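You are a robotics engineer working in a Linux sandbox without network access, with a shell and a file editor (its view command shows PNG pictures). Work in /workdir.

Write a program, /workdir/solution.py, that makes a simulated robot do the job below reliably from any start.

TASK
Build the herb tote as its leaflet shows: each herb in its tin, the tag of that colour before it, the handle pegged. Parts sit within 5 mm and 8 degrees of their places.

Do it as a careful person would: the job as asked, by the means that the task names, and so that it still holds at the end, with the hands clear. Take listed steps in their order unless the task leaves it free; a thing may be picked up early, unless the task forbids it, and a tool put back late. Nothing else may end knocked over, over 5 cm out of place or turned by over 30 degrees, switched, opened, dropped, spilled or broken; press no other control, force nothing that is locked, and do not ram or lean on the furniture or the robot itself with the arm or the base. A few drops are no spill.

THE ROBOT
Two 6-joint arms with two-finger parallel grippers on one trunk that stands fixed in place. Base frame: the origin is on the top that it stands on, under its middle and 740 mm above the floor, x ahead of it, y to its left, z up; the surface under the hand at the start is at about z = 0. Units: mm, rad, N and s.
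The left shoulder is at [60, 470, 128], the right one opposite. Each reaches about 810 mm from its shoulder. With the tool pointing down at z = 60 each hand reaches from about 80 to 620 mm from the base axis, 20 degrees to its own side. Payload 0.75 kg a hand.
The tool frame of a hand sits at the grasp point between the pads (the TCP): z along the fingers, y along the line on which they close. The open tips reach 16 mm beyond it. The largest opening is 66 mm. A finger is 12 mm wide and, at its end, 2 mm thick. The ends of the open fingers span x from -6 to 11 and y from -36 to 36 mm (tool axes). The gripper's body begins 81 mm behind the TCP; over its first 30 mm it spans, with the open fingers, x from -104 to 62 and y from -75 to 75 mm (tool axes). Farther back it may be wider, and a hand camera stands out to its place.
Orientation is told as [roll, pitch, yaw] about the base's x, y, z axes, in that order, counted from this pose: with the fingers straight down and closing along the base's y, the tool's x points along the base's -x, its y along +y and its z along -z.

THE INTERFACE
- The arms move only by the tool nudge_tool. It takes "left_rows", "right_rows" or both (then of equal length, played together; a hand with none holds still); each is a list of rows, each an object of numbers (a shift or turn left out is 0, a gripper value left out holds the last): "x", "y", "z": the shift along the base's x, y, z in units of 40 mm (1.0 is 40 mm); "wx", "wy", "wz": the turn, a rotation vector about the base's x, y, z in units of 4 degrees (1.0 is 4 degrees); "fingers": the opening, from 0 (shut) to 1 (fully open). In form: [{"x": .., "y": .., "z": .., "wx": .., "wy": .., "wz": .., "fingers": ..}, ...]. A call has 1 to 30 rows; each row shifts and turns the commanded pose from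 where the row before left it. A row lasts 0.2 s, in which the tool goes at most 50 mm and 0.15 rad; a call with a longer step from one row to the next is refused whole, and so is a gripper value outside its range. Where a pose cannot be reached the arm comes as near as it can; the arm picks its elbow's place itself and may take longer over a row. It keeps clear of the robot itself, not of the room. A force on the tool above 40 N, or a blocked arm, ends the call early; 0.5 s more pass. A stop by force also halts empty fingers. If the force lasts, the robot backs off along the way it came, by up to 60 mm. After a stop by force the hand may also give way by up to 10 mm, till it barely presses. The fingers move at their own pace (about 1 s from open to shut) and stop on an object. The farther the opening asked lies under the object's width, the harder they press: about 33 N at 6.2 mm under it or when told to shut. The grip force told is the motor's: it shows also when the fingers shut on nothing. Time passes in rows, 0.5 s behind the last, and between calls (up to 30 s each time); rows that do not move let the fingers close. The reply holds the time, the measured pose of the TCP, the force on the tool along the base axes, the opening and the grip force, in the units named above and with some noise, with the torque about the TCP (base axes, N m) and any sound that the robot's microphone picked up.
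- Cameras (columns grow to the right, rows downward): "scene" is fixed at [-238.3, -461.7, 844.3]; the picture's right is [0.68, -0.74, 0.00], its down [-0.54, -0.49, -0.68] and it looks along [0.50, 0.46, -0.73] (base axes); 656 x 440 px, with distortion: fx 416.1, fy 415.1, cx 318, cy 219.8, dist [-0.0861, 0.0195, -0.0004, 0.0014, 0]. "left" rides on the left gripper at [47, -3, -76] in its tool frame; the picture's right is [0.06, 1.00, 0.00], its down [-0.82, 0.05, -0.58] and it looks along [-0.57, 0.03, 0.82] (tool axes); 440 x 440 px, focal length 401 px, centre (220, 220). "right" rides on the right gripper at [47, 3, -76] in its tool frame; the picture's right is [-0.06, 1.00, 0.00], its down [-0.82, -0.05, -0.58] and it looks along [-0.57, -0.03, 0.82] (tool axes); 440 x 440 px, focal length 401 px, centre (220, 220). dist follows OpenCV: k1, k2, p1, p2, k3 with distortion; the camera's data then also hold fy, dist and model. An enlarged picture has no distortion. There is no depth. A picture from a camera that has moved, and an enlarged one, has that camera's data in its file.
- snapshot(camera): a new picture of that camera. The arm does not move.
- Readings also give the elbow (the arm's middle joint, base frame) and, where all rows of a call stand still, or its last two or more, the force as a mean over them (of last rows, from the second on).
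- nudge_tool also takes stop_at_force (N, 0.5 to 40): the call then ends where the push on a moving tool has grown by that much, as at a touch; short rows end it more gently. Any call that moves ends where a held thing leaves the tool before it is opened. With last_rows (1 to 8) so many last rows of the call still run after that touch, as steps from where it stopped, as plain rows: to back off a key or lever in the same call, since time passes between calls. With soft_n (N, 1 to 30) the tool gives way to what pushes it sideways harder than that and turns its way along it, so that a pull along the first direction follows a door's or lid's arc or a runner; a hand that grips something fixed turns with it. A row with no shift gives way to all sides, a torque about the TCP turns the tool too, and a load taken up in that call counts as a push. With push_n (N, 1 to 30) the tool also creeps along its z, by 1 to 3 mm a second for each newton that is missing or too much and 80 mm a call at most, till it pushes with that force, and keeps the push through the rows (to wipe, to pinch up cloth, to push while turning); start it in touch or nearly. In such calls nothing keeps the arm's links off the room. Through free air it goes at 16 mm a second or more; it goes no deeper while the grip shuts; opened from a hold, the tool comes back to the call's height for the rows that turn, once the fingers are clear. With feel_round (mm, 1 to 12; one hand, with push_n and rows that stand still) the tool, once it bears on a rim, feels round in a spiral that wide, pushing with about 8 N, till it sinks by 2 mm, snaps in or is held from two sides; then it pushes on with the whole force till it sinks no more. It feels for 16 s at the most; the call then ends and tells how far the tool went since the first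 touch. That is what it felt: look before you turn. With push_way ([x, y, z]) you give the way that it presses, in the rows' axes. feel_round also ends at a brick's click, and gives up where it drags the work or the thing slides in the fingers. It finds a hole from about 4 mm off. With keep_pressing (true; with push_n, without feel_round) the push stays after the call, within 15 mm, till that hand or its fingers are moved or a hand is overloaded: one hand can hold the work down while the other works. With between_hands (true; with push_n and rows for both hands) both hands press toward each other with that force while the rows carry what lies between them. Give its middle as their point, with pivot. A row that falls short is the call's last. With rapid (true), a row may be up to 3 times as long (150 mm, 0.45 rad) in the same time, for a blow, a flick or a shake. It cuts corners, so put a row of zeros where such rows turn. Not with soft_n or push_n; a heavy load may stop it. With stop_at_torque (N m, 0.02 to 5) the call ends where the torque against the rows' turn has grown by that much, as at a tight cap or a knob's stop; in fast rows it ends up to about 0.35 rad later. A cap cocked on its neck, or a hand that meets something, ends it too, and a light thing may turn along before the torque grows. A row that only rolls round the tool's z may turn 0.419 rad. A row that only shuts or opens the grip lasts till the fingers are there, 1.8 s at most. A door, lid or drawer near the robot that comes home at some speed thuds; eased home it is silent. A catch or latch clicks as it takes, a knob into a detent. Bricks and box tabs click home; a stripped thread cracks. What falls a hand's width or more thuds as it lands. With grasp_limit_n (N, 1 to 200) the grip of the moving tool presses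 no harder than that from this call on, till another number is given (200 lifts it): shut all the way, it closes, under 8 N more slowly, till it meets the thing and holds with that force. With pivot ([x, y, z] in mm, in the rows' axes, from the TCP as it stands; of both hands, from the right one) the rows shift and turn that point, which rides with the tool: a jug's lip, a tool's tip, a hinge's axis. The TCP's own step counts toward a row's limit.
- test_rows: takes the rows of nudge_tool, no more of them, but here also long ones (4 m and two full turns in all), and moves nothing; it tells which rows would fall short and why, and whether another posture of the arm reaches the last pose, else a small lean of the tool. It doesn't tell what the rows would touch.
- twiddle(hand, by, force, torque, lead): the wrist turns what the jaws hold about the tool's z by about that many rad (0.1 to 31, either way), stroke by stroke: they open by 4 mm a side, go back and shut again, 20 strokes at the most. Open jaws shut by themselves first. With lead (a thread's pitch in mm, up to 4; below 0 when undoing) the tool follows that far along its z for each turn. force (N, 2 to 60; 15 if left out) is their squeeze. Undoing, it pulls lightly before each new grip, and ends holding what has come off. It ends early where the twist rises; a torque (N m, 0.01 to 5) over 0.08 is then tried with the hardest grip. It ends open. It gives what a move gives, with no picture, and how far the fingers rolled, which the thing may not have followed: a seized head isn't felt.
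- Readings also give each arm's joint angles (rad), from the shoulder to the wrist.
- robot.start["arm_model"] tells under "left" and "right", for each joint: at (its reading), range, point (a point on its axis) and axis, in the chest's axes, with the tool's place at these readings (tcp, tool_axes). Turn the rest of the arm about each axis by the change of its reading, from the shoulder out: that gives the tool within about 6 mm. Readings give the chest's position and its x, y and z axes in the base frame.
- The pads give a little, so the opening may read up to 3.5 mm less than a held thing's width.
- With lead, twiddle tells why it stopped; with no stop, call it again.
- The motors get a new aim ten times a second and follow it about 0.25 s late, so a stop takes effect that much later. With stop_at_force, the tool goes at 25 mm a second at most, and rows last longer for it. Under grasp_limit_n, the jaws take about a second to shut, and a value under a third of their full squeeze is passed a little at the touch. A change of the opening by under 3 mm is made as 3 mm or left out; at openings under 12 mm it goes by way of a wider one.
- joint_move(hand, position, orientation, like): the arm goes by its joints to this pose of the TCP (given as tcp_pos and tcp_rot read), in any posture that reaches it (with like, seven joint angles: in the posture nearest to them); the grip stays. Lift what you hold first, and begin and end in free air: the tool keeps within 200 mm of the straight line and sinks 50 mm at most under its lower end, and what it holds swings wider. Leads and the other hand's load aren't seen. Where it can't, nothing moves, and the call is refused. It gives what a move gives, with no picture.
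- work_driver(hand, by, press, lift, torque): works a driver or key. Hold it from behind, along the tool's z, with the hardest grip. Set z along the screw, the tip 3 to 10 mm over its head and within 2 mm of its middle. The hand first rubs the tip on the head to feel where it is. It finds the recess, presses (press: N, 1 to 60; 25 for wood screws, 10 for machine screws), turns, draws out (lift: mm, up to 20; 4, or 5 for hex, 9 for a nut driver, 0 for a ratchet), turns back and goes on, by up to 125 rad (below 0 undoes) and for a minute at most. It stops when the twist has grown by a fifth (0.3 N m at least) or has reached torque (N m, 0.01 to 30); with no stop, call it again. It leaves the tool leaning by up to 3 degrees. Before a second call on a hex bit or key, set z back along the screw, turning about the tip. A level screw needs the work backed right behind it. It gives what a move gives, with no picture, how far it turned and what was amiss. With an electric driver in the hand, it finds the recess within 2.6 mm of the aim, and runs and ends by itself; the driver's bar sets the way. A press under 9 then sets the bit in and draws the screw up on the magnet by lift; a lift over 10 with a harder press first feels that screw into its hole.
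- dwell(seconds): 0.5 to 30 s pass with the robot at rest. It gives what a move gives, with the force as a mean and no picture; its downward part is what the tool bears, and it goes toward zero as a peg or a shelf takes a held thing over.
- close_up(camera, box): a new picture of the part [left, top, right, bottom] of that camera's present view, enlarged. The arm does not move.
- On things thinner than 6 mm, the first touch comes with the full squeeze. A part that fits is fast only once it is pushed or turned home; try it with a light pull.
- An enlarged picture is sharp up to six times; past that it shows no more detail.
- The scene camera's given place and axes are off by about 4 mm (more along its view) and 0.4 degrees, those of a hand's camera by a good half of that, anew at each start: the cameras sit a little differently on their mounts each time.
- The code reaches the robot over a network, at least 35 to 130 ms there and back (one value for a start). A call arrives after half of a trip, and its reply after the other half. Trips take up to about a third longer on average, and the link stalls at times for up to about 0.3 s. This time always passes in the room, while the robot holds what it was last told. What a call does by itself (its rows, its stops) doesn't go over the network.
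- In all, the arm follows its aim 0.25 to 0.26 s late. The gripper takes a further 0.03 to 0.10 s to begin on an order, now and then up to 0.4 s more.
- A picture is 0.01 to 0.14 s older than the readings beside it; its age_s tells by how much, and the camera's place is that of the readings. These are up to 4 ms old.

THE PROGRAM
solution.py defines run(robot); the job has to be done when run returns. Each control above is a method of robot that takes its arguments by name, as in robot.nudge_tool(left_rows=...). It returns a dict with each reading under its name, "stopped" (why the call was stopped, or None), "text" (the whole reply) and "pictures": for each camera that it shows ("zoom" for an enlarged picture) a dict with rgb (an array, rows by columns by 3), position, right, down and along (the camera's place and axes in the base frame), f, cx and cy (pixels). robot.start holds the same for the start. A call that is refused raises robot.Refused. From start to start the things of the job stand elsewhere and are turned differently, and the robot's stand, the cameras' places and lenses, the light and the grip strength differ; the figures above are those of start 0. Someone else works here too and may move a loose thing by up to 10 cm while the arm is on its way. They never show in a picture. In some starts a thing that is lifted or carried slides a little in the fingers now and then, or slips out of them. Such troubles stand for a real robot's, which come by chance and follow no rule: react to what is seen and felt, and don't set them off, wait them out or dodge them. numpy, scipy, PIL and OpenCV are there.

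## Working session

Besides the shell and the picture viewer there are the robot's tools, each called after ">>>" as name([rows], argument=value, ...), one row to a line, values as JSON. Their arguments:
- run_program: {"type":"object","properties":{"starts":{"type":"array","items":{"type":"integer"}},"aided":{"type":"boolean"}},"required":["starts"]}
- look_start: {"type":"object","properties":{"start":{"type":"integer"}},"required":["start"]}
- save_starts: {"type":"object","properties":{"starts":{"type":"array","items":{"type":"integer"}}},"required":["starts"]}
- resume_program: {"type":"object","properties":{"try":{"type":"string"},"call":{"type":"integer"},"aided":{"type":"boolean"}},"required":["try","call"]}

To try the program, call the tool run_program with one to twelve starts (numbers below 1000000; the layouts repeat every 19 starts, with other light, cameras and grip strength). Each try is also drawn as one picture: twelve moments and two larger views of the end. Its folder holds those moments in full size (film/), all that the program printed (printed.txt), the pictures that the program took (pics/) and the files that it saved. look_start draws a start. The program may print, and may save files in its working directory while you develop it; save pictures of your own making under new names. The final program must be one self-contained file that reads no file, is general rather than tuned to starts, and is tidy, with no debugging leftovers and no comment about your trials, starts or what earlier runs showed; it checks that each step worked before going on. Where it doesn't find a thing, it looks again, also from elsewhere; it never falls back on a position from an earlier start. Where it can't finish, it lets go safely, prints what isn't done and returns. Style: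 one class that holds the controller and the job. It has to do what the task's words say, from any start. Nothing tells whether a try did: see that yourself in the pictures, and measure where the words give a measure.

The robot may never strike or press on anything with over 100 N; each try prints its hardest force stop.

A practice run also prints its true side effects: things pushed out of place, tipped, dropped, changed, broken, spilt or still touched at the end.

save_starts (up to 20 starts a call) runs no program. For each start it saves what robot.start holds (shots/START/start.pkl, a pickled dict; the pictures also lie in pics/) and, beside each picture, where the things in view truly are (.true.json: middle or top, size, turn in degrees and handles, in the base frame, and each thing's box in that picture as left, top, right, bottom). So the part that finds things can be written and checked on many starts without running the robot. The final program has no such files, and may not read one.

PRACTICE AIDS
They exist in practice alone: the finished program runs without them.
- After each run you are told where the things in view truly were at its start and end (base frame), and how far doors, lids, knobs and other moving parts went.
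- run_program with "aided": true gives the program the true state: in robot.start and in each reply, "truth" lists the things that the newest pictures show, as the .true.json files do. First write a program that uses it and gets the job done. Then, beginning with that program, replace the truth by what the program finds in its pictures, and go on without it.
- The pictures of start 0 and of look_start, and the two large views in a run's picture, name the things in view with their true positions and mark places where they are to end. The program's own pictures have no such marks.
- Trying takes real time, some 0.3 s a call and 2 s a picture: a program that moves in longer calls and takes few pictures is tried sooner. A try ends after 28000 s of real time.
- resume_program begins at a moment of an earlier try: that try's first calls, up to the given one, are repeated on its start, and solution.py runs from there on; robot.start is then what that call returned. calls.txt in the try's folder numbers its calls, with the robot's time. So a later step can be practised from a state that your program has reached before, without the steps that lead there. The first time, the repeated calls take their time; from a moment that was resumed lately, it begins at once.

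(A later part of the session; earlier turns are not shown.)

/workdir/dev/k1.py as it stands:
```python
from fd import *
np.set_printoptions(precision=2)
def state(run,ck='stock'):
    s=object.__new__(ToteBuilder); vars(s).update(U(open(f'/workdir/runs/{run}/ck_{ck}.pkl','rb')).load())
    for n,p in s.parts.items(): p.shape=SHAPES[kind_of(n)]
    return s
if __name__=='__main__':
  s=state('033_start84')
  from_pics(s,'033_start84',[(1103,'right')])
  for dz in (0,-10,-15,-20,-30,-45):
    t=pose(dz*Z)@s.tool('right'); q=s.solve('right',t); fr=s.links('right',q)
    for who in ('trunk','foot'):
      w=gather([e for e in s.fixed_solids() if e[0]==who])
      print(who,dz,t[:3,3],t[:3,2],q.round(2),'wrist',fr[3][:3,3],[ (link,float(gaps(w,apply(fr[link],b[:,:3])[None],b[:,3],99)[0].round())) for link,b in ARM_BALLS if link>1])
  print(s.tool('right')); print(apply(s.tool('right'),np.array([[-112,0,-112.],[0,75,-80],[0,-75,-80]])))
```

```bash
cd /workdir; cat src/60_handle.py
```

```text
    # ---------------------------------------------------------------- taking and passing

    def approach(self, hand, tool):
        """Travels to a tool pose, with the other hand out of the way."""
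        self.rest(OTHER[hand])
        require(any(self.travel(hand, self.solve(hand, tool)) for _ in range(2)), "no free way was found")

    def advance(self, hand, goal, way):
        """Goes one way to a tool pose, in steps so short that a touch stays light. Tells how far it fell short."""
        short, before = (goal - self.tool(hand))[:3, 3] @ way, np.inf
        while 1 < short < before - 2:
            self.glide(hand, pose(-max(short - 8, 0) * way) @ goal, 6, learn=0)
            short, before = (goal - self.tool(hand))[:3, 3] @ way, short
        return short

    def grasp(self, name, hand, grasp):
        """Shuts a hand on a part, steering by its own camera. Draws back if that fails.

        The handle looks much the same when rolled by a quarter turn, so its width in the fingers has the last word.
        """
        def tool_at(back):
            return skewed(self.where(name), skew) @ grasp.tool @ pose(-back * Z)

        play, skew = getattr(grasp, "play", PLAYS[0]), getattr(grasp, "skew", 0)
        opening, tips = min(grasp.span + play, FULL_OPENING), 12 * Z[None]
        start = tool_at(STANDOFF + grasp.depth)
        self.set_fingers(hand, min(opening, self.width[hand]))
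        self.approach(hand, start)
        self.set_fingers(hand, opening)
        try:
            for back in np.linspace(STANDOFF + grasp.depth, 20, 3 if grasp.depth else 2):
                self.glide(hand, tool_at(back))
                self.settle(hand, tool_at(back), tips, 1.5, 3)
                body, views = self.tracked(name), [self.look(hand)]
                self.fit([body], views)
                require(body.support > 0.35 if body.seen > 20
                        else body.support > 0.6 and body.seen > 8 or self.colour_fits(name, views), "it has moved")
                if body.support > 0.45 and body.seen > 12:
                    self.note({name: body.pose})
            self.settle(hand, tool_at(20), tips, 0.8, 4, tool_at(0)[:3, 2])
            require(self.advance(hand, tool_at(0), tool_at(0)[:3, 2]) < 7
                    and self.settle(hand, tool_at(0), tips, 1.0, 3) < 4, "the fingers met something")
            self.set_fingers(hand, 0, GRIP.get(kind_of(name).split()[-1], 200))
            require(abs(self.width[hand] + 1 - grasp.width) < min(5, 0.5 * grasp.width + 0.5), "the fingers missed it")
        except RuntimeError:
            self.setbacks[hand].append(start @ pose((STANDOFF + grasp.depth) * Z))
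            self.set_fingers(hand, opening)
            self.glide(hand, start)
            raise
        if name == "handle" and abs(self.width[hand] + 1 - grasp.width) > 2.5 and not self.is_threaded():
            other_side = SHAPES[name].size[1:].sum() - grasp.width
            skew, grasp = skew + np.pi / 2, Record(**{**vars(grasp), "width": other_side, "span": other_side})
        grip = inverse(self.tool(hand)) @ self.where(name) @ pose(rotation=about(X, skew))
        return Record(name=name, grip=grip, grasp=grasp, width=self.width[hand])

    def let_go(self, hand, strained=True):
        """Opens a hand, as wide as there is room, and draws it back."""
        hold = self.held[hand]
        if strained:
            self.relax(hand)
        self.parts[hold.name].pose = self.where(hold.name)
        openings = hold.grasp.span + RELEASE + np.array([10, 5, 0])
        room = hand_gaps(self.obstacles(hand), np.array([self.tool(hand)] * 3), openings)
        del self.held[hand]
        self.set_fingers(hand, openings[np.argmax(np.minimum(room, 5))])
        self.glide(hand, self.tool(hand) @ pose(-(RETREAT + hold.grasp.depth) * Z))

    def check_hold(self, hand):
        hold = self.held[hand]
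        if self.width[hand] < max(hold.width - 6, 0.4 * hold.width):
            self.lose(hold.name)
            del self.held[hand]
            self.set_fingers(hand, hold.grasp.span + RELEASE)
            require(False, "it slipped out of the fingers")

    def inspect(self, hand):
        """Checks a hold. A long part may have tilted in it, so it is measured, and raised by what it has sunk."""
        name = self.held[hand].name
        for _ in range(3 if self.parts[name].shape.size.max() > 200 else 0):
            self.check_hold(hand)
            before = self.lowest(name)
            self.measure([name], self.observe([name], self.middle(name)[None], 1.0))
            if before - self.lowest(name) < 8:
                break
            self.glide(hand, pose((before - self.lowest(name)) * Z) @ self.tool(hand))
        self.check_hold(hand)

    def pick(self, name, hand, grasp):
        self.held[hand] = self.grasp(name, hand, grasp)
        self.glide(hand, pose(LIFT * Z) @ self.tool(hand))
        self.inspect(hand)

    def hand_over(self, name, taker, grasp, frame):
        giver = OTHER[taker]
        self.approach(giver, frame @ inverse(self.held[giver].grip))
        self.check_hold(giver)
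        require(self.measure([name], self.observe([name], self.middle(name)[None], 0.4)), "it was lost from sight")
        self.held[taker] = self.grasp(name, taker, grasp)
        self.let_go(giver)
        self.inspect(taker)

    def carry(self, name, chain):
        """Picks a part up, unless it is held, and passes it on as planned. Gives the hand that has it in the end."""
        require(chain.cost < np.inf, "no way to hold it was found")
        hand, grasp = chain.steps[0]
        if hand not in self.held:
            self.pick(name, hand, grasp)
        for number, (hand, grasp) in enumerate(chain.steps[1:]):
            self.hand_over(name, hand, grasp, chain.meetings[number])
        return hand

    # ---------------------------------------------------------------- placing

    def best_placing(self, name, hand, goal):
        """The numbers of the way and the seat that suit a part as it sits in the fingers."""
        cost, (way, seat) = self.placings(hand, name, self.present_grasp(hand), goal)
        require(np.isfinite(cost[0]), "it sat badly in the fingers")
        return way[0], seat[0]

    def set_down(self, name, chain):
        """Takes a part to a place on the table and stands it there, as level as it can be measured to be."""
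        hand, goal = self.carry(name, chain), chain.goal
        for look in (True, False):
            way, seat = self.best_placing(name, hand, goal)
            tools = goal.ways[way].moves @ goal.seats[seat] @ inverse(self.held[hand].grip)
            self.approach(hand, tools[0])
            self.check_hold(hand)
            if look:
                self.measure([name], self.observe([name], self.middle(name)[None], 0.6))
        self.glide(hand, pose(8 * Z) @ tools[-1])
        self.advance(hand, tools[-1], -Z)
        self.let_go(hand)

    def set_aside(self, name):
        for self.bold in (False, True):
            chain = self.plan(name, self.parking(name, self.middle(name)))
            if chain.cost < 30:
                break
        self.set_down(name, chain)

    def fetch(self, name):
        """Gets a part into a hand that can put it in place, by way of the table if that is easier. Gives the hand."""
        chain = self.next_leg(name)
        if not chain.final:
            self.set_down(name, chain)
            self.locate(name)
            chain = self.plan(name, self.goal(name))
        return self.carry(name, chain)

    def put(self, name, hand):
        """Carries a part to its place in the tote, fits it in and lets go. Backs out if it will not go in."""
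        place, hold = PLACES[name], self.held[hand]
        for _ in range(3):
            way, turn = self.best_placing(name, hand, self.goal(name))
            way, hold.grip = place.ways[way], hold.grip @ inverse(place.turns[turn])
            self.approach(hand, self.seat(name) @ way.moves[0] @ inverse(hold.grip))
            if self.line_up(name, hand, way.stages[0].spots, 1.0) < 8:
                break
        insert = self.thread if name == "handle" else self.insert
        for number, stage in enumerate(way.stages):
            try:
                require(any(insert(name, hand, stage, spread) for spread in (0.4, 0.6, 0.8, 1, 1.3, 1)),
                        "it would not go in")
            except RuntimeError:
                self.setbacks[hand].append(self.seat(name) @ way.moves[-1] @ inverse(hold.grip))
                if name == "handle" and hand not in self.held:
                    self.glide(hand, self.tool(hand) @ pose(-RETREAT * Z), 10, learn=0)
                    raise
                for begun in way.stages[number::-1] if name == "handle" else ():
                    self.unthread(hand, begun)
                for move in way.moves[1::-1]:
                    self.glide(hand, self.seat(name) @ move @ inverse(hold.grip), 10, learn=0)
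                raise
        if name == "handle":
            self.shuffle(hand)
        if name in SLATS + TAGS:
            self.centre(name, hand, way.stages[0].spots)
        self.let_go(hand, name not in ("handle", *SLATS, *TAGS))
        if name != "handle":
            self.parts[name].pose = self.seat(name)

    def line_up(self, name, hand, spots, error, loose=0 * Z):
        """Measures a held part against its base, to so small an error. Tells how much they were off."""
        def offset():
            return inverse(self.seat(name)) @ self.where(name)

        self.check_hold(hand)
        before, names = offset(), [name, *PLACES[name].base]
        for share in (1, 0.3):
            views = self.observe(names, apply(self.where(name), spots), share * error, loose)
            seen = self.measure([*names, *BOARDS * (name in PEGS), "floor"], views)
            if name in seen and seen.keys() & names[1:]:
                break
        require(name in seen, "it was lost from sight")
        require(seen.keys() & names[1:], "its place was lost from sight")
        return np.linalg.norm(step_between(before, offset()) * np.repeat([1, 60], 3))

    def insert(self, name, hand, stage, spread):
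        """One try at lowering a part into its place: measures, pecks at each opening and pushes.

        The wider the pecks spread, the closer it looks beforehand. Tells whether the part went in.
        """
        place, hold = PLACES[name], self.held[hand]
        up, size = self.seat(name)[:3, 2], np.abs(stage.spots).max() + 30

        def tool_at(distance, aside=0 * Z, turn=0.0):
            return pose(aside) @ self.seat(name) @ pose(distance * Z, about(Z, turn)) @ inverse(hold.grip)

        def shifts():
            """Where the part's spots are, from where they belong."""
            return apply(self.where(name), stage.spots) - apply(self.seat(name), stage.spots)

        def sideways():
            return np.cross(np.cross(up, shifts().mean(0)), up)

        def heights():
            """How far the part's spots have yet to go, as the cameras see it."""
            self.check_hold(hand)
            views = self.glance(self.surroundings(name, apply(self.where(name), stage.spots)))
            self.measure([name, *place.base, "floor"], views)
            return shifts() @ up

        for _ in range(3):
            self.glide(hand, tool_at(stage.hover))
            self.settle(hand, tool_at(stage.hover), apply(hold.grip, stage.spots), 2, 4, up)
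            if self.line_up(name, hand, stage.spots, (0.06 + 0.1 * place.play) / spread, up) < 6:
                break
        require(name not in PEGS or self.peg_room([name]) > -0.5, "its head would meet the board")
        aside = 0 * Z
        for mouth in stage.mouths:
            for peck in range(5):
                stray = spread * min(peck, 2) / 2 * self.random.normal(size=4)
                self.peck(hand, tool_at(mouth, aside + np.cross(up, stray[:3]), stray[3] / size),
                          apply(hold.grip, stage.spots), up, 0.5 * place.play)
                entered = (shifts() @ up).mean() < mouth - 3.2
                if entered and self.advance(hand, tool_at(mouth - 5, sideways()), -up) < 2.5:
                    ahead = heights()
                    if ahead.max() < mouth - 2 and np.ptp(ahead) < 6:
                        aside = sideways() / 2
                        break
                    if len(ahead) > 2:
                        caught = np.linalg.lstsq(stage.spots, ahead - ahead.mean())[0]
                        aside = aside - 0.9 * self.seat(name)[:3, :3] @ unit(caught)
            else:
                return False
        for _ in range(3):
            short, ahead = self.advance(hand, tool_at(stage.end - 1, aside), -up), heights()
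            if ahead.max() < stage.end + 2.5 or short > 4:
                break
        return ahead.max() < stage.end + 4

    def centre(self, name, hand, spots):
        """Slides a held part lengthwise to its place: a tag before its tin, a slat's notches over the boards."""
        for _ in range(4):
            self.line_up(name, hand, spots, 0.2 + 0.25 * PLACES[name].play, Z)
            off = apply(inverse(self.seat(name)), self.middle(name))[0]
            if name in SLATS:
                off -= np.mean([self.lean(board) for board in BOARDS]) * NOTCH_Z / HOLE_Z
            if abs(off) < PLACES[name].play + 0.15:
                break
            goal = pose(-off * self.seat(name)[:3, 0]) @ self.tool(hand)
            self.settle(hand, goal, apply(self.held[hand].grip, spots), 0.55 * abs(off), 4, Z)

    def peck(self, hand, tool, spots, back, within):
        """Takes spots of a held part from just before to a little beyond where they are at a tool pose.

        Joints stick and slip, so where one of them alone moves the spots nearly that way, the others hold still.
        """
        q, spot = self.solve(hand, tool), apply(tool, spots.mean(0))
        jacobian = self.jacobian(hand, q, spot)
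        rates = back @ jacobian[:3]
        shares = np.abs(rates) / np.linalg.norm(jacobian.T * np.repeat([1, 80], 3), axis=1)
        alone = np.eye(6)[shares.argmax()] / rates[shares.argmax()]
        step = alone if shares.max() > 0.9 else np.linalg.solve(jacobian, np.r_[back, 0 * Z])
        gate = self.tool(hand, q + 4.5 * step)
        self.glide(hand, gate, 8)
        self.settle(hand, gate, spots, within, 9, unit(jacobian[:3] @ step))
        ahead = (apply(self.tool(hand), spots.mean(0)) - spot) @ back
        self.follow(hand, [self.joints(hand) - (ahead + 6.5) * step], 4, learn=0)

    # ---------------------------------------------------------------- the handle between its boards

    def lean(self, board):
        """How far an end board's hole is, along the tote, from where it would be upright."""
        return apply(inverse(self.seat("handle")) @ self.where(board), HOLE_Z * Z)[0] - PLACES[board].at[0]

    def slide(self, hand, stage, distance, within, aside=0 * Z):
        """Takes the held handle to a distance along a stage. Gives the tool's pose there."""
        start, grip = self.seat("handle") @ stage.start, self.held[hand].grip
        tool = pose(aside) @ start @ pose(distance * stage.back) @ inverse(grip)
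        self.glide(hand, tool, 7, learn=0)
        self.settle(hand, tool, apply(grip, stage.spots), within, 3, start[:3, :3] @ stage.back)
        return tool

    def unthread(self, hand, stage):
        """Draws the handle back to where it waits before a stage, in measured steps, lest it drag the tote along."""
        reached = (inverse(self.seat("handle") @ stage.start) @ self.where("handle"))[:3, 3] @ stage.back
        for distance in np.linspace(reached, stage.hover, int(abs(stage.hover - reached) / 20) + 2):
            self.slide(hand, stage, distance, 1.0)
            views = self.glance(self.surroundings("handle", self.key_spots("handle")))
            self.measure(["handle", *BOARDS, "floor"], views)

    def thread(self, name, hand, stage, spread):
        """One try at getting an end of the handle through a board. Tells whether it went in.

        The board leans away from a touch, so the end creeps on in small circles till it can lean no farther.
        """
        mouth, back = stage.mouths[0], (self.seat(name) @ stage.start)[:3, :3] @ stage.back

        def depth():
            """How far the end has passed the board's face, as that leans now."""
            ahead = apply(self.where(name) - self.seat(name) @ stage.start, stage.spots[0]) @ back
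            return mouth + self.lean(stage.board) * (self.seat(name)[:3, 0] @ back) - ahead

        for _ in range(4):
            self.slide(hand, stage, stage.hover, 1.0)
            if self.line_up(name, hand, stage.spots, 0.4) < 3:
                break
        for step, distance in enumerate(np.arange(stage.hover + depth() + 2.5, mouth - 10, -2.5)):
            aside = min(0.5 * step, 1.5) * spread * about(back, 2.4 * step) @ unit(np.cross(back, Z))
            self.slide(hand, stage, distance, 0.6, aside)
        for distance in (mouth - 12, *np.linspace(mouth - 22, stage.end, int((mouth - stage.end) / 25) + 1)):
            self.advance(hand, self.slide(hand, stage, distance, 1.2), -back)
            self.line_up(name, hand, stage.spots[:1], 1.0)
            if depth() < (mouth - distance) / 2 - 3.5:
                return False
        return True

    def handle_shift(self):
        return apply(inverse(self.seat("handle")), self.middle("handle"))[0]

    def peg_room(self, pegs=PEGS):
        """The least gap that the head of one of these pegs, if yet to go in, will have to its board."""
        extras = [side * (self.handle_shift() - self.lean(board)) for side, board, peg in zip((-1, 1), BOARDS, PEGS)
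                  if peg in pegs and peg not in self.built]
        return HEAD_GAP + min(extras, default=0)

    def is_threaded(self):
        ends = apply(inverse(self.seat("handle")) @ self.where("handle"), PEG_HOLES)
        return (np.abs(ends) < (195, 5, 6)).all()

    def shuffle(self, hand):
        """Works the threaded handle to and fro in ever shorter strokes, to centre it and leave the boards upright."""
        def tool_at(shift):
            return self.seat("handle") @ pose((shift, 0, 1.25)) @ inverse(self.held[hand].grip)

        for _ in range(3):
            self.measure(["handle", *BOARDS, "floor"], self.observe(["handle", *BOARDS], self.key_spots("handle"), 0.5))
            if abs(self.handle_shift()) < 1.2 and self.peg_room() > 1.7 and max(map(abs, map(self.lean, BOARDS))) < 3.5:
                break
            for shift in STROKES:
                self.glide(hand, tool_at(shift), 8, learn=0)
            self.settle(hand, tool_at(0), apply(self.held[hand].grip, PEG_HOLES), 1.0, 3)

    def even_out(self):
        """Takes hold of the threaded handle to centre it."""
        self.align("handle")
        strokes = Record(moves=pose(np.outer((-10, 10, 0), self.where("handle")[:3, 0])), cost=0)
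        chain = self.plan("handle", Record(seats=self.where("handle")[None], costs=np.zeros(1), ways=[strokes]))
        require(chain.cost < np.inf, "no way to hold it was found")
        hand, grasp = chain.steps[0]
        self.held[hand] = self.grasp("handle", hand, grasp)
        self.shuffle(hand)
        self.let_go(hand, False)
        for peg in set(PEGS).intersection(self.built):
            self.parts[peg].pose = self.seat(peg)
```

```bash
cd /workdir; cat src/70_job.py; cat dev/scripts/b.py; cat dev/build.py
```

```text
    # ---------------------------------------------------------------- the job

    def take_stock(self):
        """Calibrates on the leaflet, then finds the parts and what else stands on the table."""
        self.rise()
        leaflet = self.leaflet_pictures()
        if not self.calibrate(leaflet):
            leaflet += self.leaflet_pictures()
            require(self.calibrate(leaflet), "the leaflet was not found")
        views = self.table_pictures()
        self.learn_light(leaflet, views)
        if not self.find("floor", views):
            views += self.table_pictures(40)
            require(self.find("floor", views), "the tote's floor was not found")
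        self.level(views)
        for again in (False, True):
            if again and not set(PLACES) <= set(self.parts):
                views += self.table_pictures(40)
            for name in [name for name in SEARCH_ORDER if name not in self.parts]:
                carried = {"stand": "board", "rack": "slat"}.get(name)
                spots = [self.middle(other) for other in self.parts if kind_of(other) == carried]
                self.find(name, views, np.mean(spots, 0) if spots else None, 50, again and name in PLACES)
        self.room = OUTSKIRTS + [self.leaflet, self.wall]
        self.room += self.strangers(views)

    def align(self, name):
        """Of the poses in which a part looks the same, takes the one that is nearest to its seat."""
        frames = self.where(name) @ PLACES[name].turns
        self.note({name: frames[np.linalg.norm(step_between(frames, self.seat(name))[:, 3:], axis=1).argmin()]})

    def misfit(self, name):
        """How far a part is from its place: the shift of its middle, and its turn."""
        self.align(name)
        model, away = self.parts[name].shape, inverse(self.seat(name)) @ self.where(name)
        turn = np.arccos(min(1, away[2, 2])) if len(model.outline) else np.linalg.norm(spin_of(away[:3, :3]))
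        return np.linalg.norm(apply(away, model.middle) - model.middle), turn

    def fits(self, name, within=3.8):
        shift, turn = self.misfit(name)
        return shift < within and turn < 0.1 and (name != "handle" or self.peg_room() > 0.6)

    def is_home(self, name):
        names = [name, *PLACES[name].base]
        views = self.observe(names[name in HERBS:], self.key_spots(name), 0.5)
        if name in HERBS:
            seen = self.measure(names[1:] + ["floor"], views)
            return names[1] in seen and self.fits(name) and self.colour_fits(name, views)
        return self.measure(names + ["floor"], views).get(name, 0) > SURE and self.fits(name)

    def in_the_way(self, name):
        """The loose tags and pegs that lie on a part or where it belongs."""
        corners = self.parts[name].shape.corners
        outline = convex(box(*np.c_[corners.min(0), corners.max(0)]))
        world = gather([(None, frame, outline) for frame in (self.where(name), self.seat(name))])
        return [other for other in TAGS + PEGS if other in self.parts and other not in self.built + [name]
                and gaps(world, apply(self.where(other), self.parts[other].shape.dots), 0) < 1]

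    def clear_away(self, name):
        self.locate(name)
        self.set_aside(name)

    def install(self, name):
        """One try at getting a part into its place, from wherever it is."""
        if "place was lost" in self.troubles.pop(name, ""):
            self.locate("floor")
        if not self.holder_of(name):
            self.locate(name)
            for other in self.in_the_way(name) if name not in TAGS + PEGS else ():
                self.attempt(self.clear_away, other)
                self.empty_hands()
        if self.holder_of(name) or not self.fits(name, 2.8 if name in TAGS else 3.8):
            if name == "handle" and not self.holder_of(name) and self.is_threaded():
                self.even_out()
            else:
                self.put(name, self.fetch(name))
        self.built.append(name)
        require(self.stays(name), "it did not come to rest in its place")

    def stays(self, name):
        """Looks whether a part that counts as built is in its place. If not, it no longer counts."""
        if not self.is_home(name):
            self.built.remove(name)
        return name in self.built

    def attempt(self, action, name):
        """Tells whether an action on a part went through, and notes the trouble if not."""
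        try:
            action(name)
            return True
        except self.mishaps as trouble:
            self.troubles[name] = str(trouble)
            return False

    def empty_hands(self):
        """Sets down what the hands hold: on a free patch or, failing that, right where they are."""
        for hand in HANDS:
            if hand in self.held and not self.attempt(self.set_aside, self.held[hand].name):
                for holder in list(self.held):
                    self.advance(holder, pose(-400 * Z) @ self.tool(holder), -Z)
                    self.let_go(holder)

    def do_step(self, names):
        """Installs the parts of one step of the leaflet, giving each several turns. Tells whether all are in."""
        for name in names * 5:
            if name not in self.built and set(PLACES[name].base) <= {"floor", *self.built}:
                if name == PEGS[0] and PEGS[1] not in self.built and set(PEGS) <= set(self.parts):
                    self.pair_up(PEGS)
                if not self.attempt(self.install, name) and (self.holder_of(name) or name not in self.parts):
                    self.attempt(self.install, name)
                self.empty_hands()
                if name in PEGS and not self.stays("handle"):
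                    self.troubles["handle"] = "it has shifted"
        return all(name in self.built for name in names)

    def build(self):
        """Follows the leaflet, checks the parts that a later step may have knocked off, and tells what is not done."""
        try:
            self.take_stock()
            if all(self.do_step(names) for names in STEPS):
                self.do_step([name for name in TAGS + PEGS if not self.stays(name)])
            for hand in HANDS:
                self.rest(hand)
        except self.mishaps as trouble:
            print(f"The work was stopped: {trouble}.")
        for name in PLACES:
            if name not in self.built:
                print(f"Not in its place: {name} ({self.troubles.get(name, 'an earlier step is not done')}).")


def run(robot):
    ToteBuilder(robot).build()


def run(robot):
    args = ARGS
    try:
        s = begin(robot, args)
        for names in STEPS:
            if not s.do_step(names) or names[0] in args: break
        else: s.say('FINAL'); s.do_step([name for name in TAGS + PEGS if not s.stays(name)])
        for hand in HANDS: s.rest(hand)
        print('left:', [n for n in PLACES if n not in s.built][:3], s.calls)
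    except SystemError: print('gave up', s.calls)
    except Exception: print(traceback.format_exc()[-500:])
import glob,sys
src=''.join(open(f).read() for f in sorted(glob.glob('/workdir/src/*.py')))
open('/workdir/dev/tote.py','w').write(src)
if len(sys.argv)>1:
    extra='' if sys.argv[1]=='final' else open('/workdir/dev/harness.py').read()+open(f'/workdir/dev/scripts/{sys.argv[1]}.py').read().replace('ARGS',repr(sys.argv[2:]))
    open('/workdir/solution.py','w').write(src+extra)
```

```bash
cd /workdir; python3 dev/build.py b; cp -r src dev/src_035; cd dev; export OMP_NUM_THREADS=1; (timeout 200 python3 k4.py 2>&1 | tail -5) & (timeout 200 python3 k3.py 2>&1 | tail -5); wait; python3 -m pyflakes tote.py 2>&1 | head; cat harness.py | head -150
```

```text
[974, 975, 979]
{'slat 2': np.float64(0.5682418806500408), 'board 1': np.float64(0.6217868445083351), 'board 2': np.float64(0.6176703211802117), 'floor': np.float64(0.6749990664481732)} 4.789308071136475 floor moved [ -1.5 -16.5  -2.4   0.    0.1   1. ] slat [14.8  4.1 -1.8 -0.5  1.9  9.5]
89 [('slat 2', 0.66, 341), ('board 1', 0.63, 249), ('board 2', 0.62, 315), ('floor', 0.69, 228)]
[997, 998, 1000, 1003, 1006]
[' 132   46  find white tag False\n', ' 206   82  find white tag False\n', '1493  176   find white tag True [623.6 344.3   8.2] up [ 0.  -0.7 -0.7]\n', '1503  178   find white tag True [624.5 344.1   7.4] up [ 0.  -0.7 -0.7]\n']
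033_start80/dumps/find1493_white_tag 38 10
[(0.58, [625.0, 345.0]), (0.4, [288.0, 410.0]), (0.33, [278.0, 350.0]), (0.32, [705.0, 652.0]), (0.32, [-8.0, 45.0]), (0.28, [290.0, 378.0]), (0.28, [22.0, 50.0]), (0.28, [235.0, 415.0]), (0.27, [712.0, 685.0]), (0.25, [398.0, 662.0]), (0.25, [675.0, 648.0]), (0.25, [720.0, 622.0])]
local [(0.58, [623.0, 344.0])]
(np.float64(0.7673572616406698), np.float64(0.2891779235885264), np.int64(478), np.float64(0.5771207809448242), array([623.87, 344.27,   8.59]))
python3.13: No module named pyflakes


# ==================================================================== development harness
import os, pickle, time, traceback
np.set_printoptions(precision=1, suppress=True, linewidth=250)
START = int(os.getcwd().split('start')[-1].split('_')[0]) if 'start' in os.getcwd() else -1


def fmt(v):
    if isinstance(v, (float, np.floating)): return f'{v:.2f}'
    if isinstance(v, np.ndarray): return str(v[:3, 3]) if v.shape == (4, 4) else str(v) if v.size <= 6 else f'<{v.shape}>'
    if isinstance(v, Record): return ''
    if isinstance(v, (list, tuple)): return ','.join(v) if v and all(isinstance(x, str) for x in v) else f'#{len(v)}'
    return str(v)


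class Dev(ToteBuilder):
    calls, depth, shots, truth, pictures, patience = 0, 0, 0, None, True, 8

    def say(s, *a):
        with open('log.txt', 'a') as f: print(f'{s.calls:4d} {time.process_time():4.0f} ' + ' ' * s.depth, *a, file=f)

    def call(s, name, **k):
        r = s.dropping(k)
        if r: return r
        r = super().call(name, **k); s.calls += 1; s.reply = r
        for t in r.get('truth') or (): vars(s).setdefault('seen_true', []).append(t)
        if r.get('truth'): s.truth = r['truth']
        for h in HANDS if 'left_joint angles' in r else ():
            d = np.delete(r[h + '_joint angles'], 2) - s.read[h]
            if getattr(s, 'signs', None) is None: s.signs = {}
            if np.abs(np.abs(np.delete(r[h + '_joint angles'], 2))[[0, 3, 5]] - np.abs(s.read[h])[[0, 3, 5]]).max() > 0.05: s.say('JOINTS', h, r[h + '_joint angles'], s.read[h].round(3).tolist())
        odd = [l for l in r['text'].split('\n') if l.strip() and not l.startswith(('left_', 'right_', 'chest', 'time', 'stops so far')) and 'joints allow' not in l]
        if name != 'close_up' and (r.get('stopped') or odd): s.say('!!', name, r.get('stopped'), ' | '.join(odd)[:300])
        return r

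    drop_in = None

    def dropping(s, k):
        """Dev only: opens the fingers a little at a chosen row, to practise the recovery."""
        for h in s.held:
            rows = k.get(h + '_rows')
            if rows and 'x' in rows[0] and s.drop_in is not None and len(s.held) == 1:
                if s.drop_in < len(rows):
                    rows = rows[:s.drop_in + 3]; rows[s.drop_in]['fingers'] = min(1.0, (s.width[h] + 7) / 66); s.drop_in = None
                    s.say('DROP', s.held[h].name, s.middle(s.held[h].name))
                    s.call('nudge_tool', **{h + '_rows': rows + [{}, {}]})
                    return dict(s.call('nudge_tool', **{h + '_rows': [{'fingers': 0.0}, {}]}), stopped='dropped')
                s.drop_in -= len(rows)

    def slim(s, views): return [Record(**{k: (cv2.imencode('.jpg', v, [1, 97, cv2.IMWRITE_JPEG_SAMPLING_FACTOR, cv2.IMWRITE_JPEG_SAMPLING_FACTOR_444])[1] if k == 'rgb' else v) for k, v in vars(w).items() if k in ('camera', 'rgb', 'focal', 'size', 'centre', 'given', 'told', 'width', 'tool', 'pose')}) for w in views]

    def store(s, label, *more):
        os.makedirs('dumps', exist_ok=True)
        state = {k: v for k, v in vars(s).items() if k not in ('robot', 'reply', 'lens', 'parts', 'mishaps')}
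        state['parts'] = {n: Record(pose=p.pose) for n, p in s.parts.items()}
        pickle.dump((state, *more), open(f'dumps/{label}.pkl', 'wb'))

    def keep(s, label):
        pickle.dump({k: v for k, v in vars(s).items() if k not in ('robot', 'reply', 'mishaps')}, open(f'ck_{label.replace(" ", "_")}.pkl', 'wb')); s.say('CHECKPOINT', label, s.calls)

    @classmethod
    def load_from(cls, robot, path):
        s = object.__new__(cls); vars(s).update(pickle.load(open(path, 'rb'))); s.robot = robot; s.depth = s.trouble_count = 0; s.bold = False; vars(s).setdefault("fallen", {}); vars(s).setdefault("setbacks", {h: [] for h in HANDS}); s.mishaps = (RuntimeError, ValueError, LookupError, robot.Refused)
        for n, p in s.parts.items(): p.shape = SHAPES[kind_of(n)]
        return s

    def fit(s, bodies, views, worlds=None):
        before = [b.pose for b in bodies]
        r = super().fit(bodies, views, worlds)
        if worlds is None and hasattr(s, 'stocked') and not hasattr(views[0], 'refit'):
            for v in r.views if r else (): v.refit = True
            s.shots += 1
            s.say(f'fit#{s.shots}', ''.join(v.camera[0] for v in views), ' '.join(
                f'[{b.name} s{b.support:.2f} n{b.seen} d{step_between(p @ pose(b.model.middle), b.pose @ pose(b.model.middle)) * np.repeat([1, 57.3], 3)}]' for b, p in zip(bodies, before)))
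            if r and s.pictures:
                ims = []
                for k, v in enumerate(r.views):
                    sc = 440 / v.rgb.shape[0]; im = cv2.resize(v.rgb[..., ::-1], None, fx=sc, fy=sc); m = r.marks.view == k
                    pts = np.zeros((0, 3)); 
                    for p, a in zip((s.project(v, r.marks.points[m]) + .5) * sc, r.agreement[m]): cv2.circle(im, (int(p[0]), int(p[1])), 1, (0, 255, 0) if a > .3 else (0, 0, 255), -1)
                    ims.append(im)
                os.makedirs('dbg', exist_ok=True); cv2.imwrite(f'dbg/{s.shots:03d}.jpg', np.hstack(ims), [1, 85])
        return r

    dump = ()

    def measure(s, names, views):
        if names[0] in s.dump:
            os.makedirs('dumps', exist_ok=True)
            state = {k: v for k, v in vars(s).items() if k not in ('robot', 'reply', 'lens', 'parts', 'mishaps')}
            state['parts'] = {n: Record(pose=p.pose) for n, p in s.parts.items()}
            slim = [Record(**{k: (cv2.imencode('.png', v)[1] if k == 'rgb' else v) for k, v in vars(w).items() if k in ('camera', 'rgb', 'focal', 'size', 'centre', 'given', 'told', 'width', 'tool', 'pose')}) for w in views]
            pickle.dump((state, names, slim), open(f'dumps/{s.shots + 1:03d}.pkl', 'wb'))
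        return super().measure(names, views)

    def find(s, name, views, centre=None, radius=0, anyhow=False):
        if anyhow and (name not in TAGS or radius != 20) or name == 'peg 2' and not hasattr(s, 'stocked'):
            s.store(f'find{s.calls}_{name.replace(" ", "_")}', name, s.slim(views), centre)
        r = super().find(name, views, centre, radius, anyhow)
        s.say('find', name, r, *([s.middle(name), 'up', s.where(name)[2, :3]] if r else [])); return r

    def drifts(s, names, plane, spread, views):
        r = super().drifts(names, plane, spread, views); s.say('drifts', names[0], len(r)); return r

    def let_go(s, hand, *a):
        n = s.held[hand].name
        if len(s.held) == 1: m = s.parts[n].shape.middle; s.say('release', n, apply(inverse(s.seat(n)) @ s.where(n), m) - m)
        super().let_go(hand, *a)

    def relax(s, hand):
        before = s.tool(hand); super().relax(hand); s.say('relax', step_between(before, s.tool(hand)) * np.repeat([1, 57.3], 3))

    def misfit(s, name):
        r = super().misfit(name); m = s.parts[name].shape.middle
        s.say('misfit', name, f'= {r[0]:.2f} {r[1]:.2f}', apply(inverse(s.seat(name)) @ s.where(name), m) - m); return r

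    def lose(s, name): s.say('LOST', name, s.middle(name)); super().lose(name)

    def set_fingers(s, hand, opening, squeeze=200):
        c = s.calls; super().set_fingers(hand, opening, squeeze)
        if s.calls > c and opening < 66: s.say('fingers', hand, round(float(opening), 1), '->', s.width[hand], s.reply[hand + '_finger_force'])

    def advance(s, hand, goal, way):
        r = super().advance(hand, goal, way)
        s.say(f'advance short {r:.1f} err', step_between(goal, s.tool(hand)) * np.repeat([1, 57.3], 3), 'F', np.array(s.reply.get(hand + '_contact_force', 0)), 'w', s.width[hand]); return r

    def peck(s, hand, tool, spots, back, within):
        super().peck(hand, tool, spots, back, within)
        s.say('peck', *(apply(s.tool(hand), spots) - apply(tool, spots)), 'F', np.array(s.reply[hand + '_contact_force']))

    def attempt(s, action, name):
        def watched(name):
            try: action(name)
            except (ValueError, LookupError, s.robot.Refused): s.say('BUG', traceback.format_exc()); print('BUG'); raise
        ok = super().attempt(watched, name)
        if not ok:
            s.say('TROUBLE', name, s.troubles[name]); s.trouble_count = getattr(s, 'trouble_count', 0) + 1
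            if s.trouble_count < 7: print(s.calls, name, s.troubles[name])
            if s.trouble_count >= s.patience: raise SystemError('patience')
        elif action == s.install: s.keep(name)
        return ok

    def colour_shares(s, name, views):
        r = super().colour_shares(name, views); s.say('shares', name, r if r is None else f'{r[0]:.2f} {r.max():.2f} {r.mean():.2f}'); return r

    def plan(s, name, goal):
        c = super().plan(name, goal)
        s.say('plan', name, f'give {int(s.bold)}', (round(float(c.cost), 1), [f"{h} w{g.width:.0f} k{getattr(g, 'skew', 0)} at{apply(g.tool, np.array([2.5, 0, 11])).round()} z{g.tool[:3, 2]}" for h, g in c.steps])); return c
```

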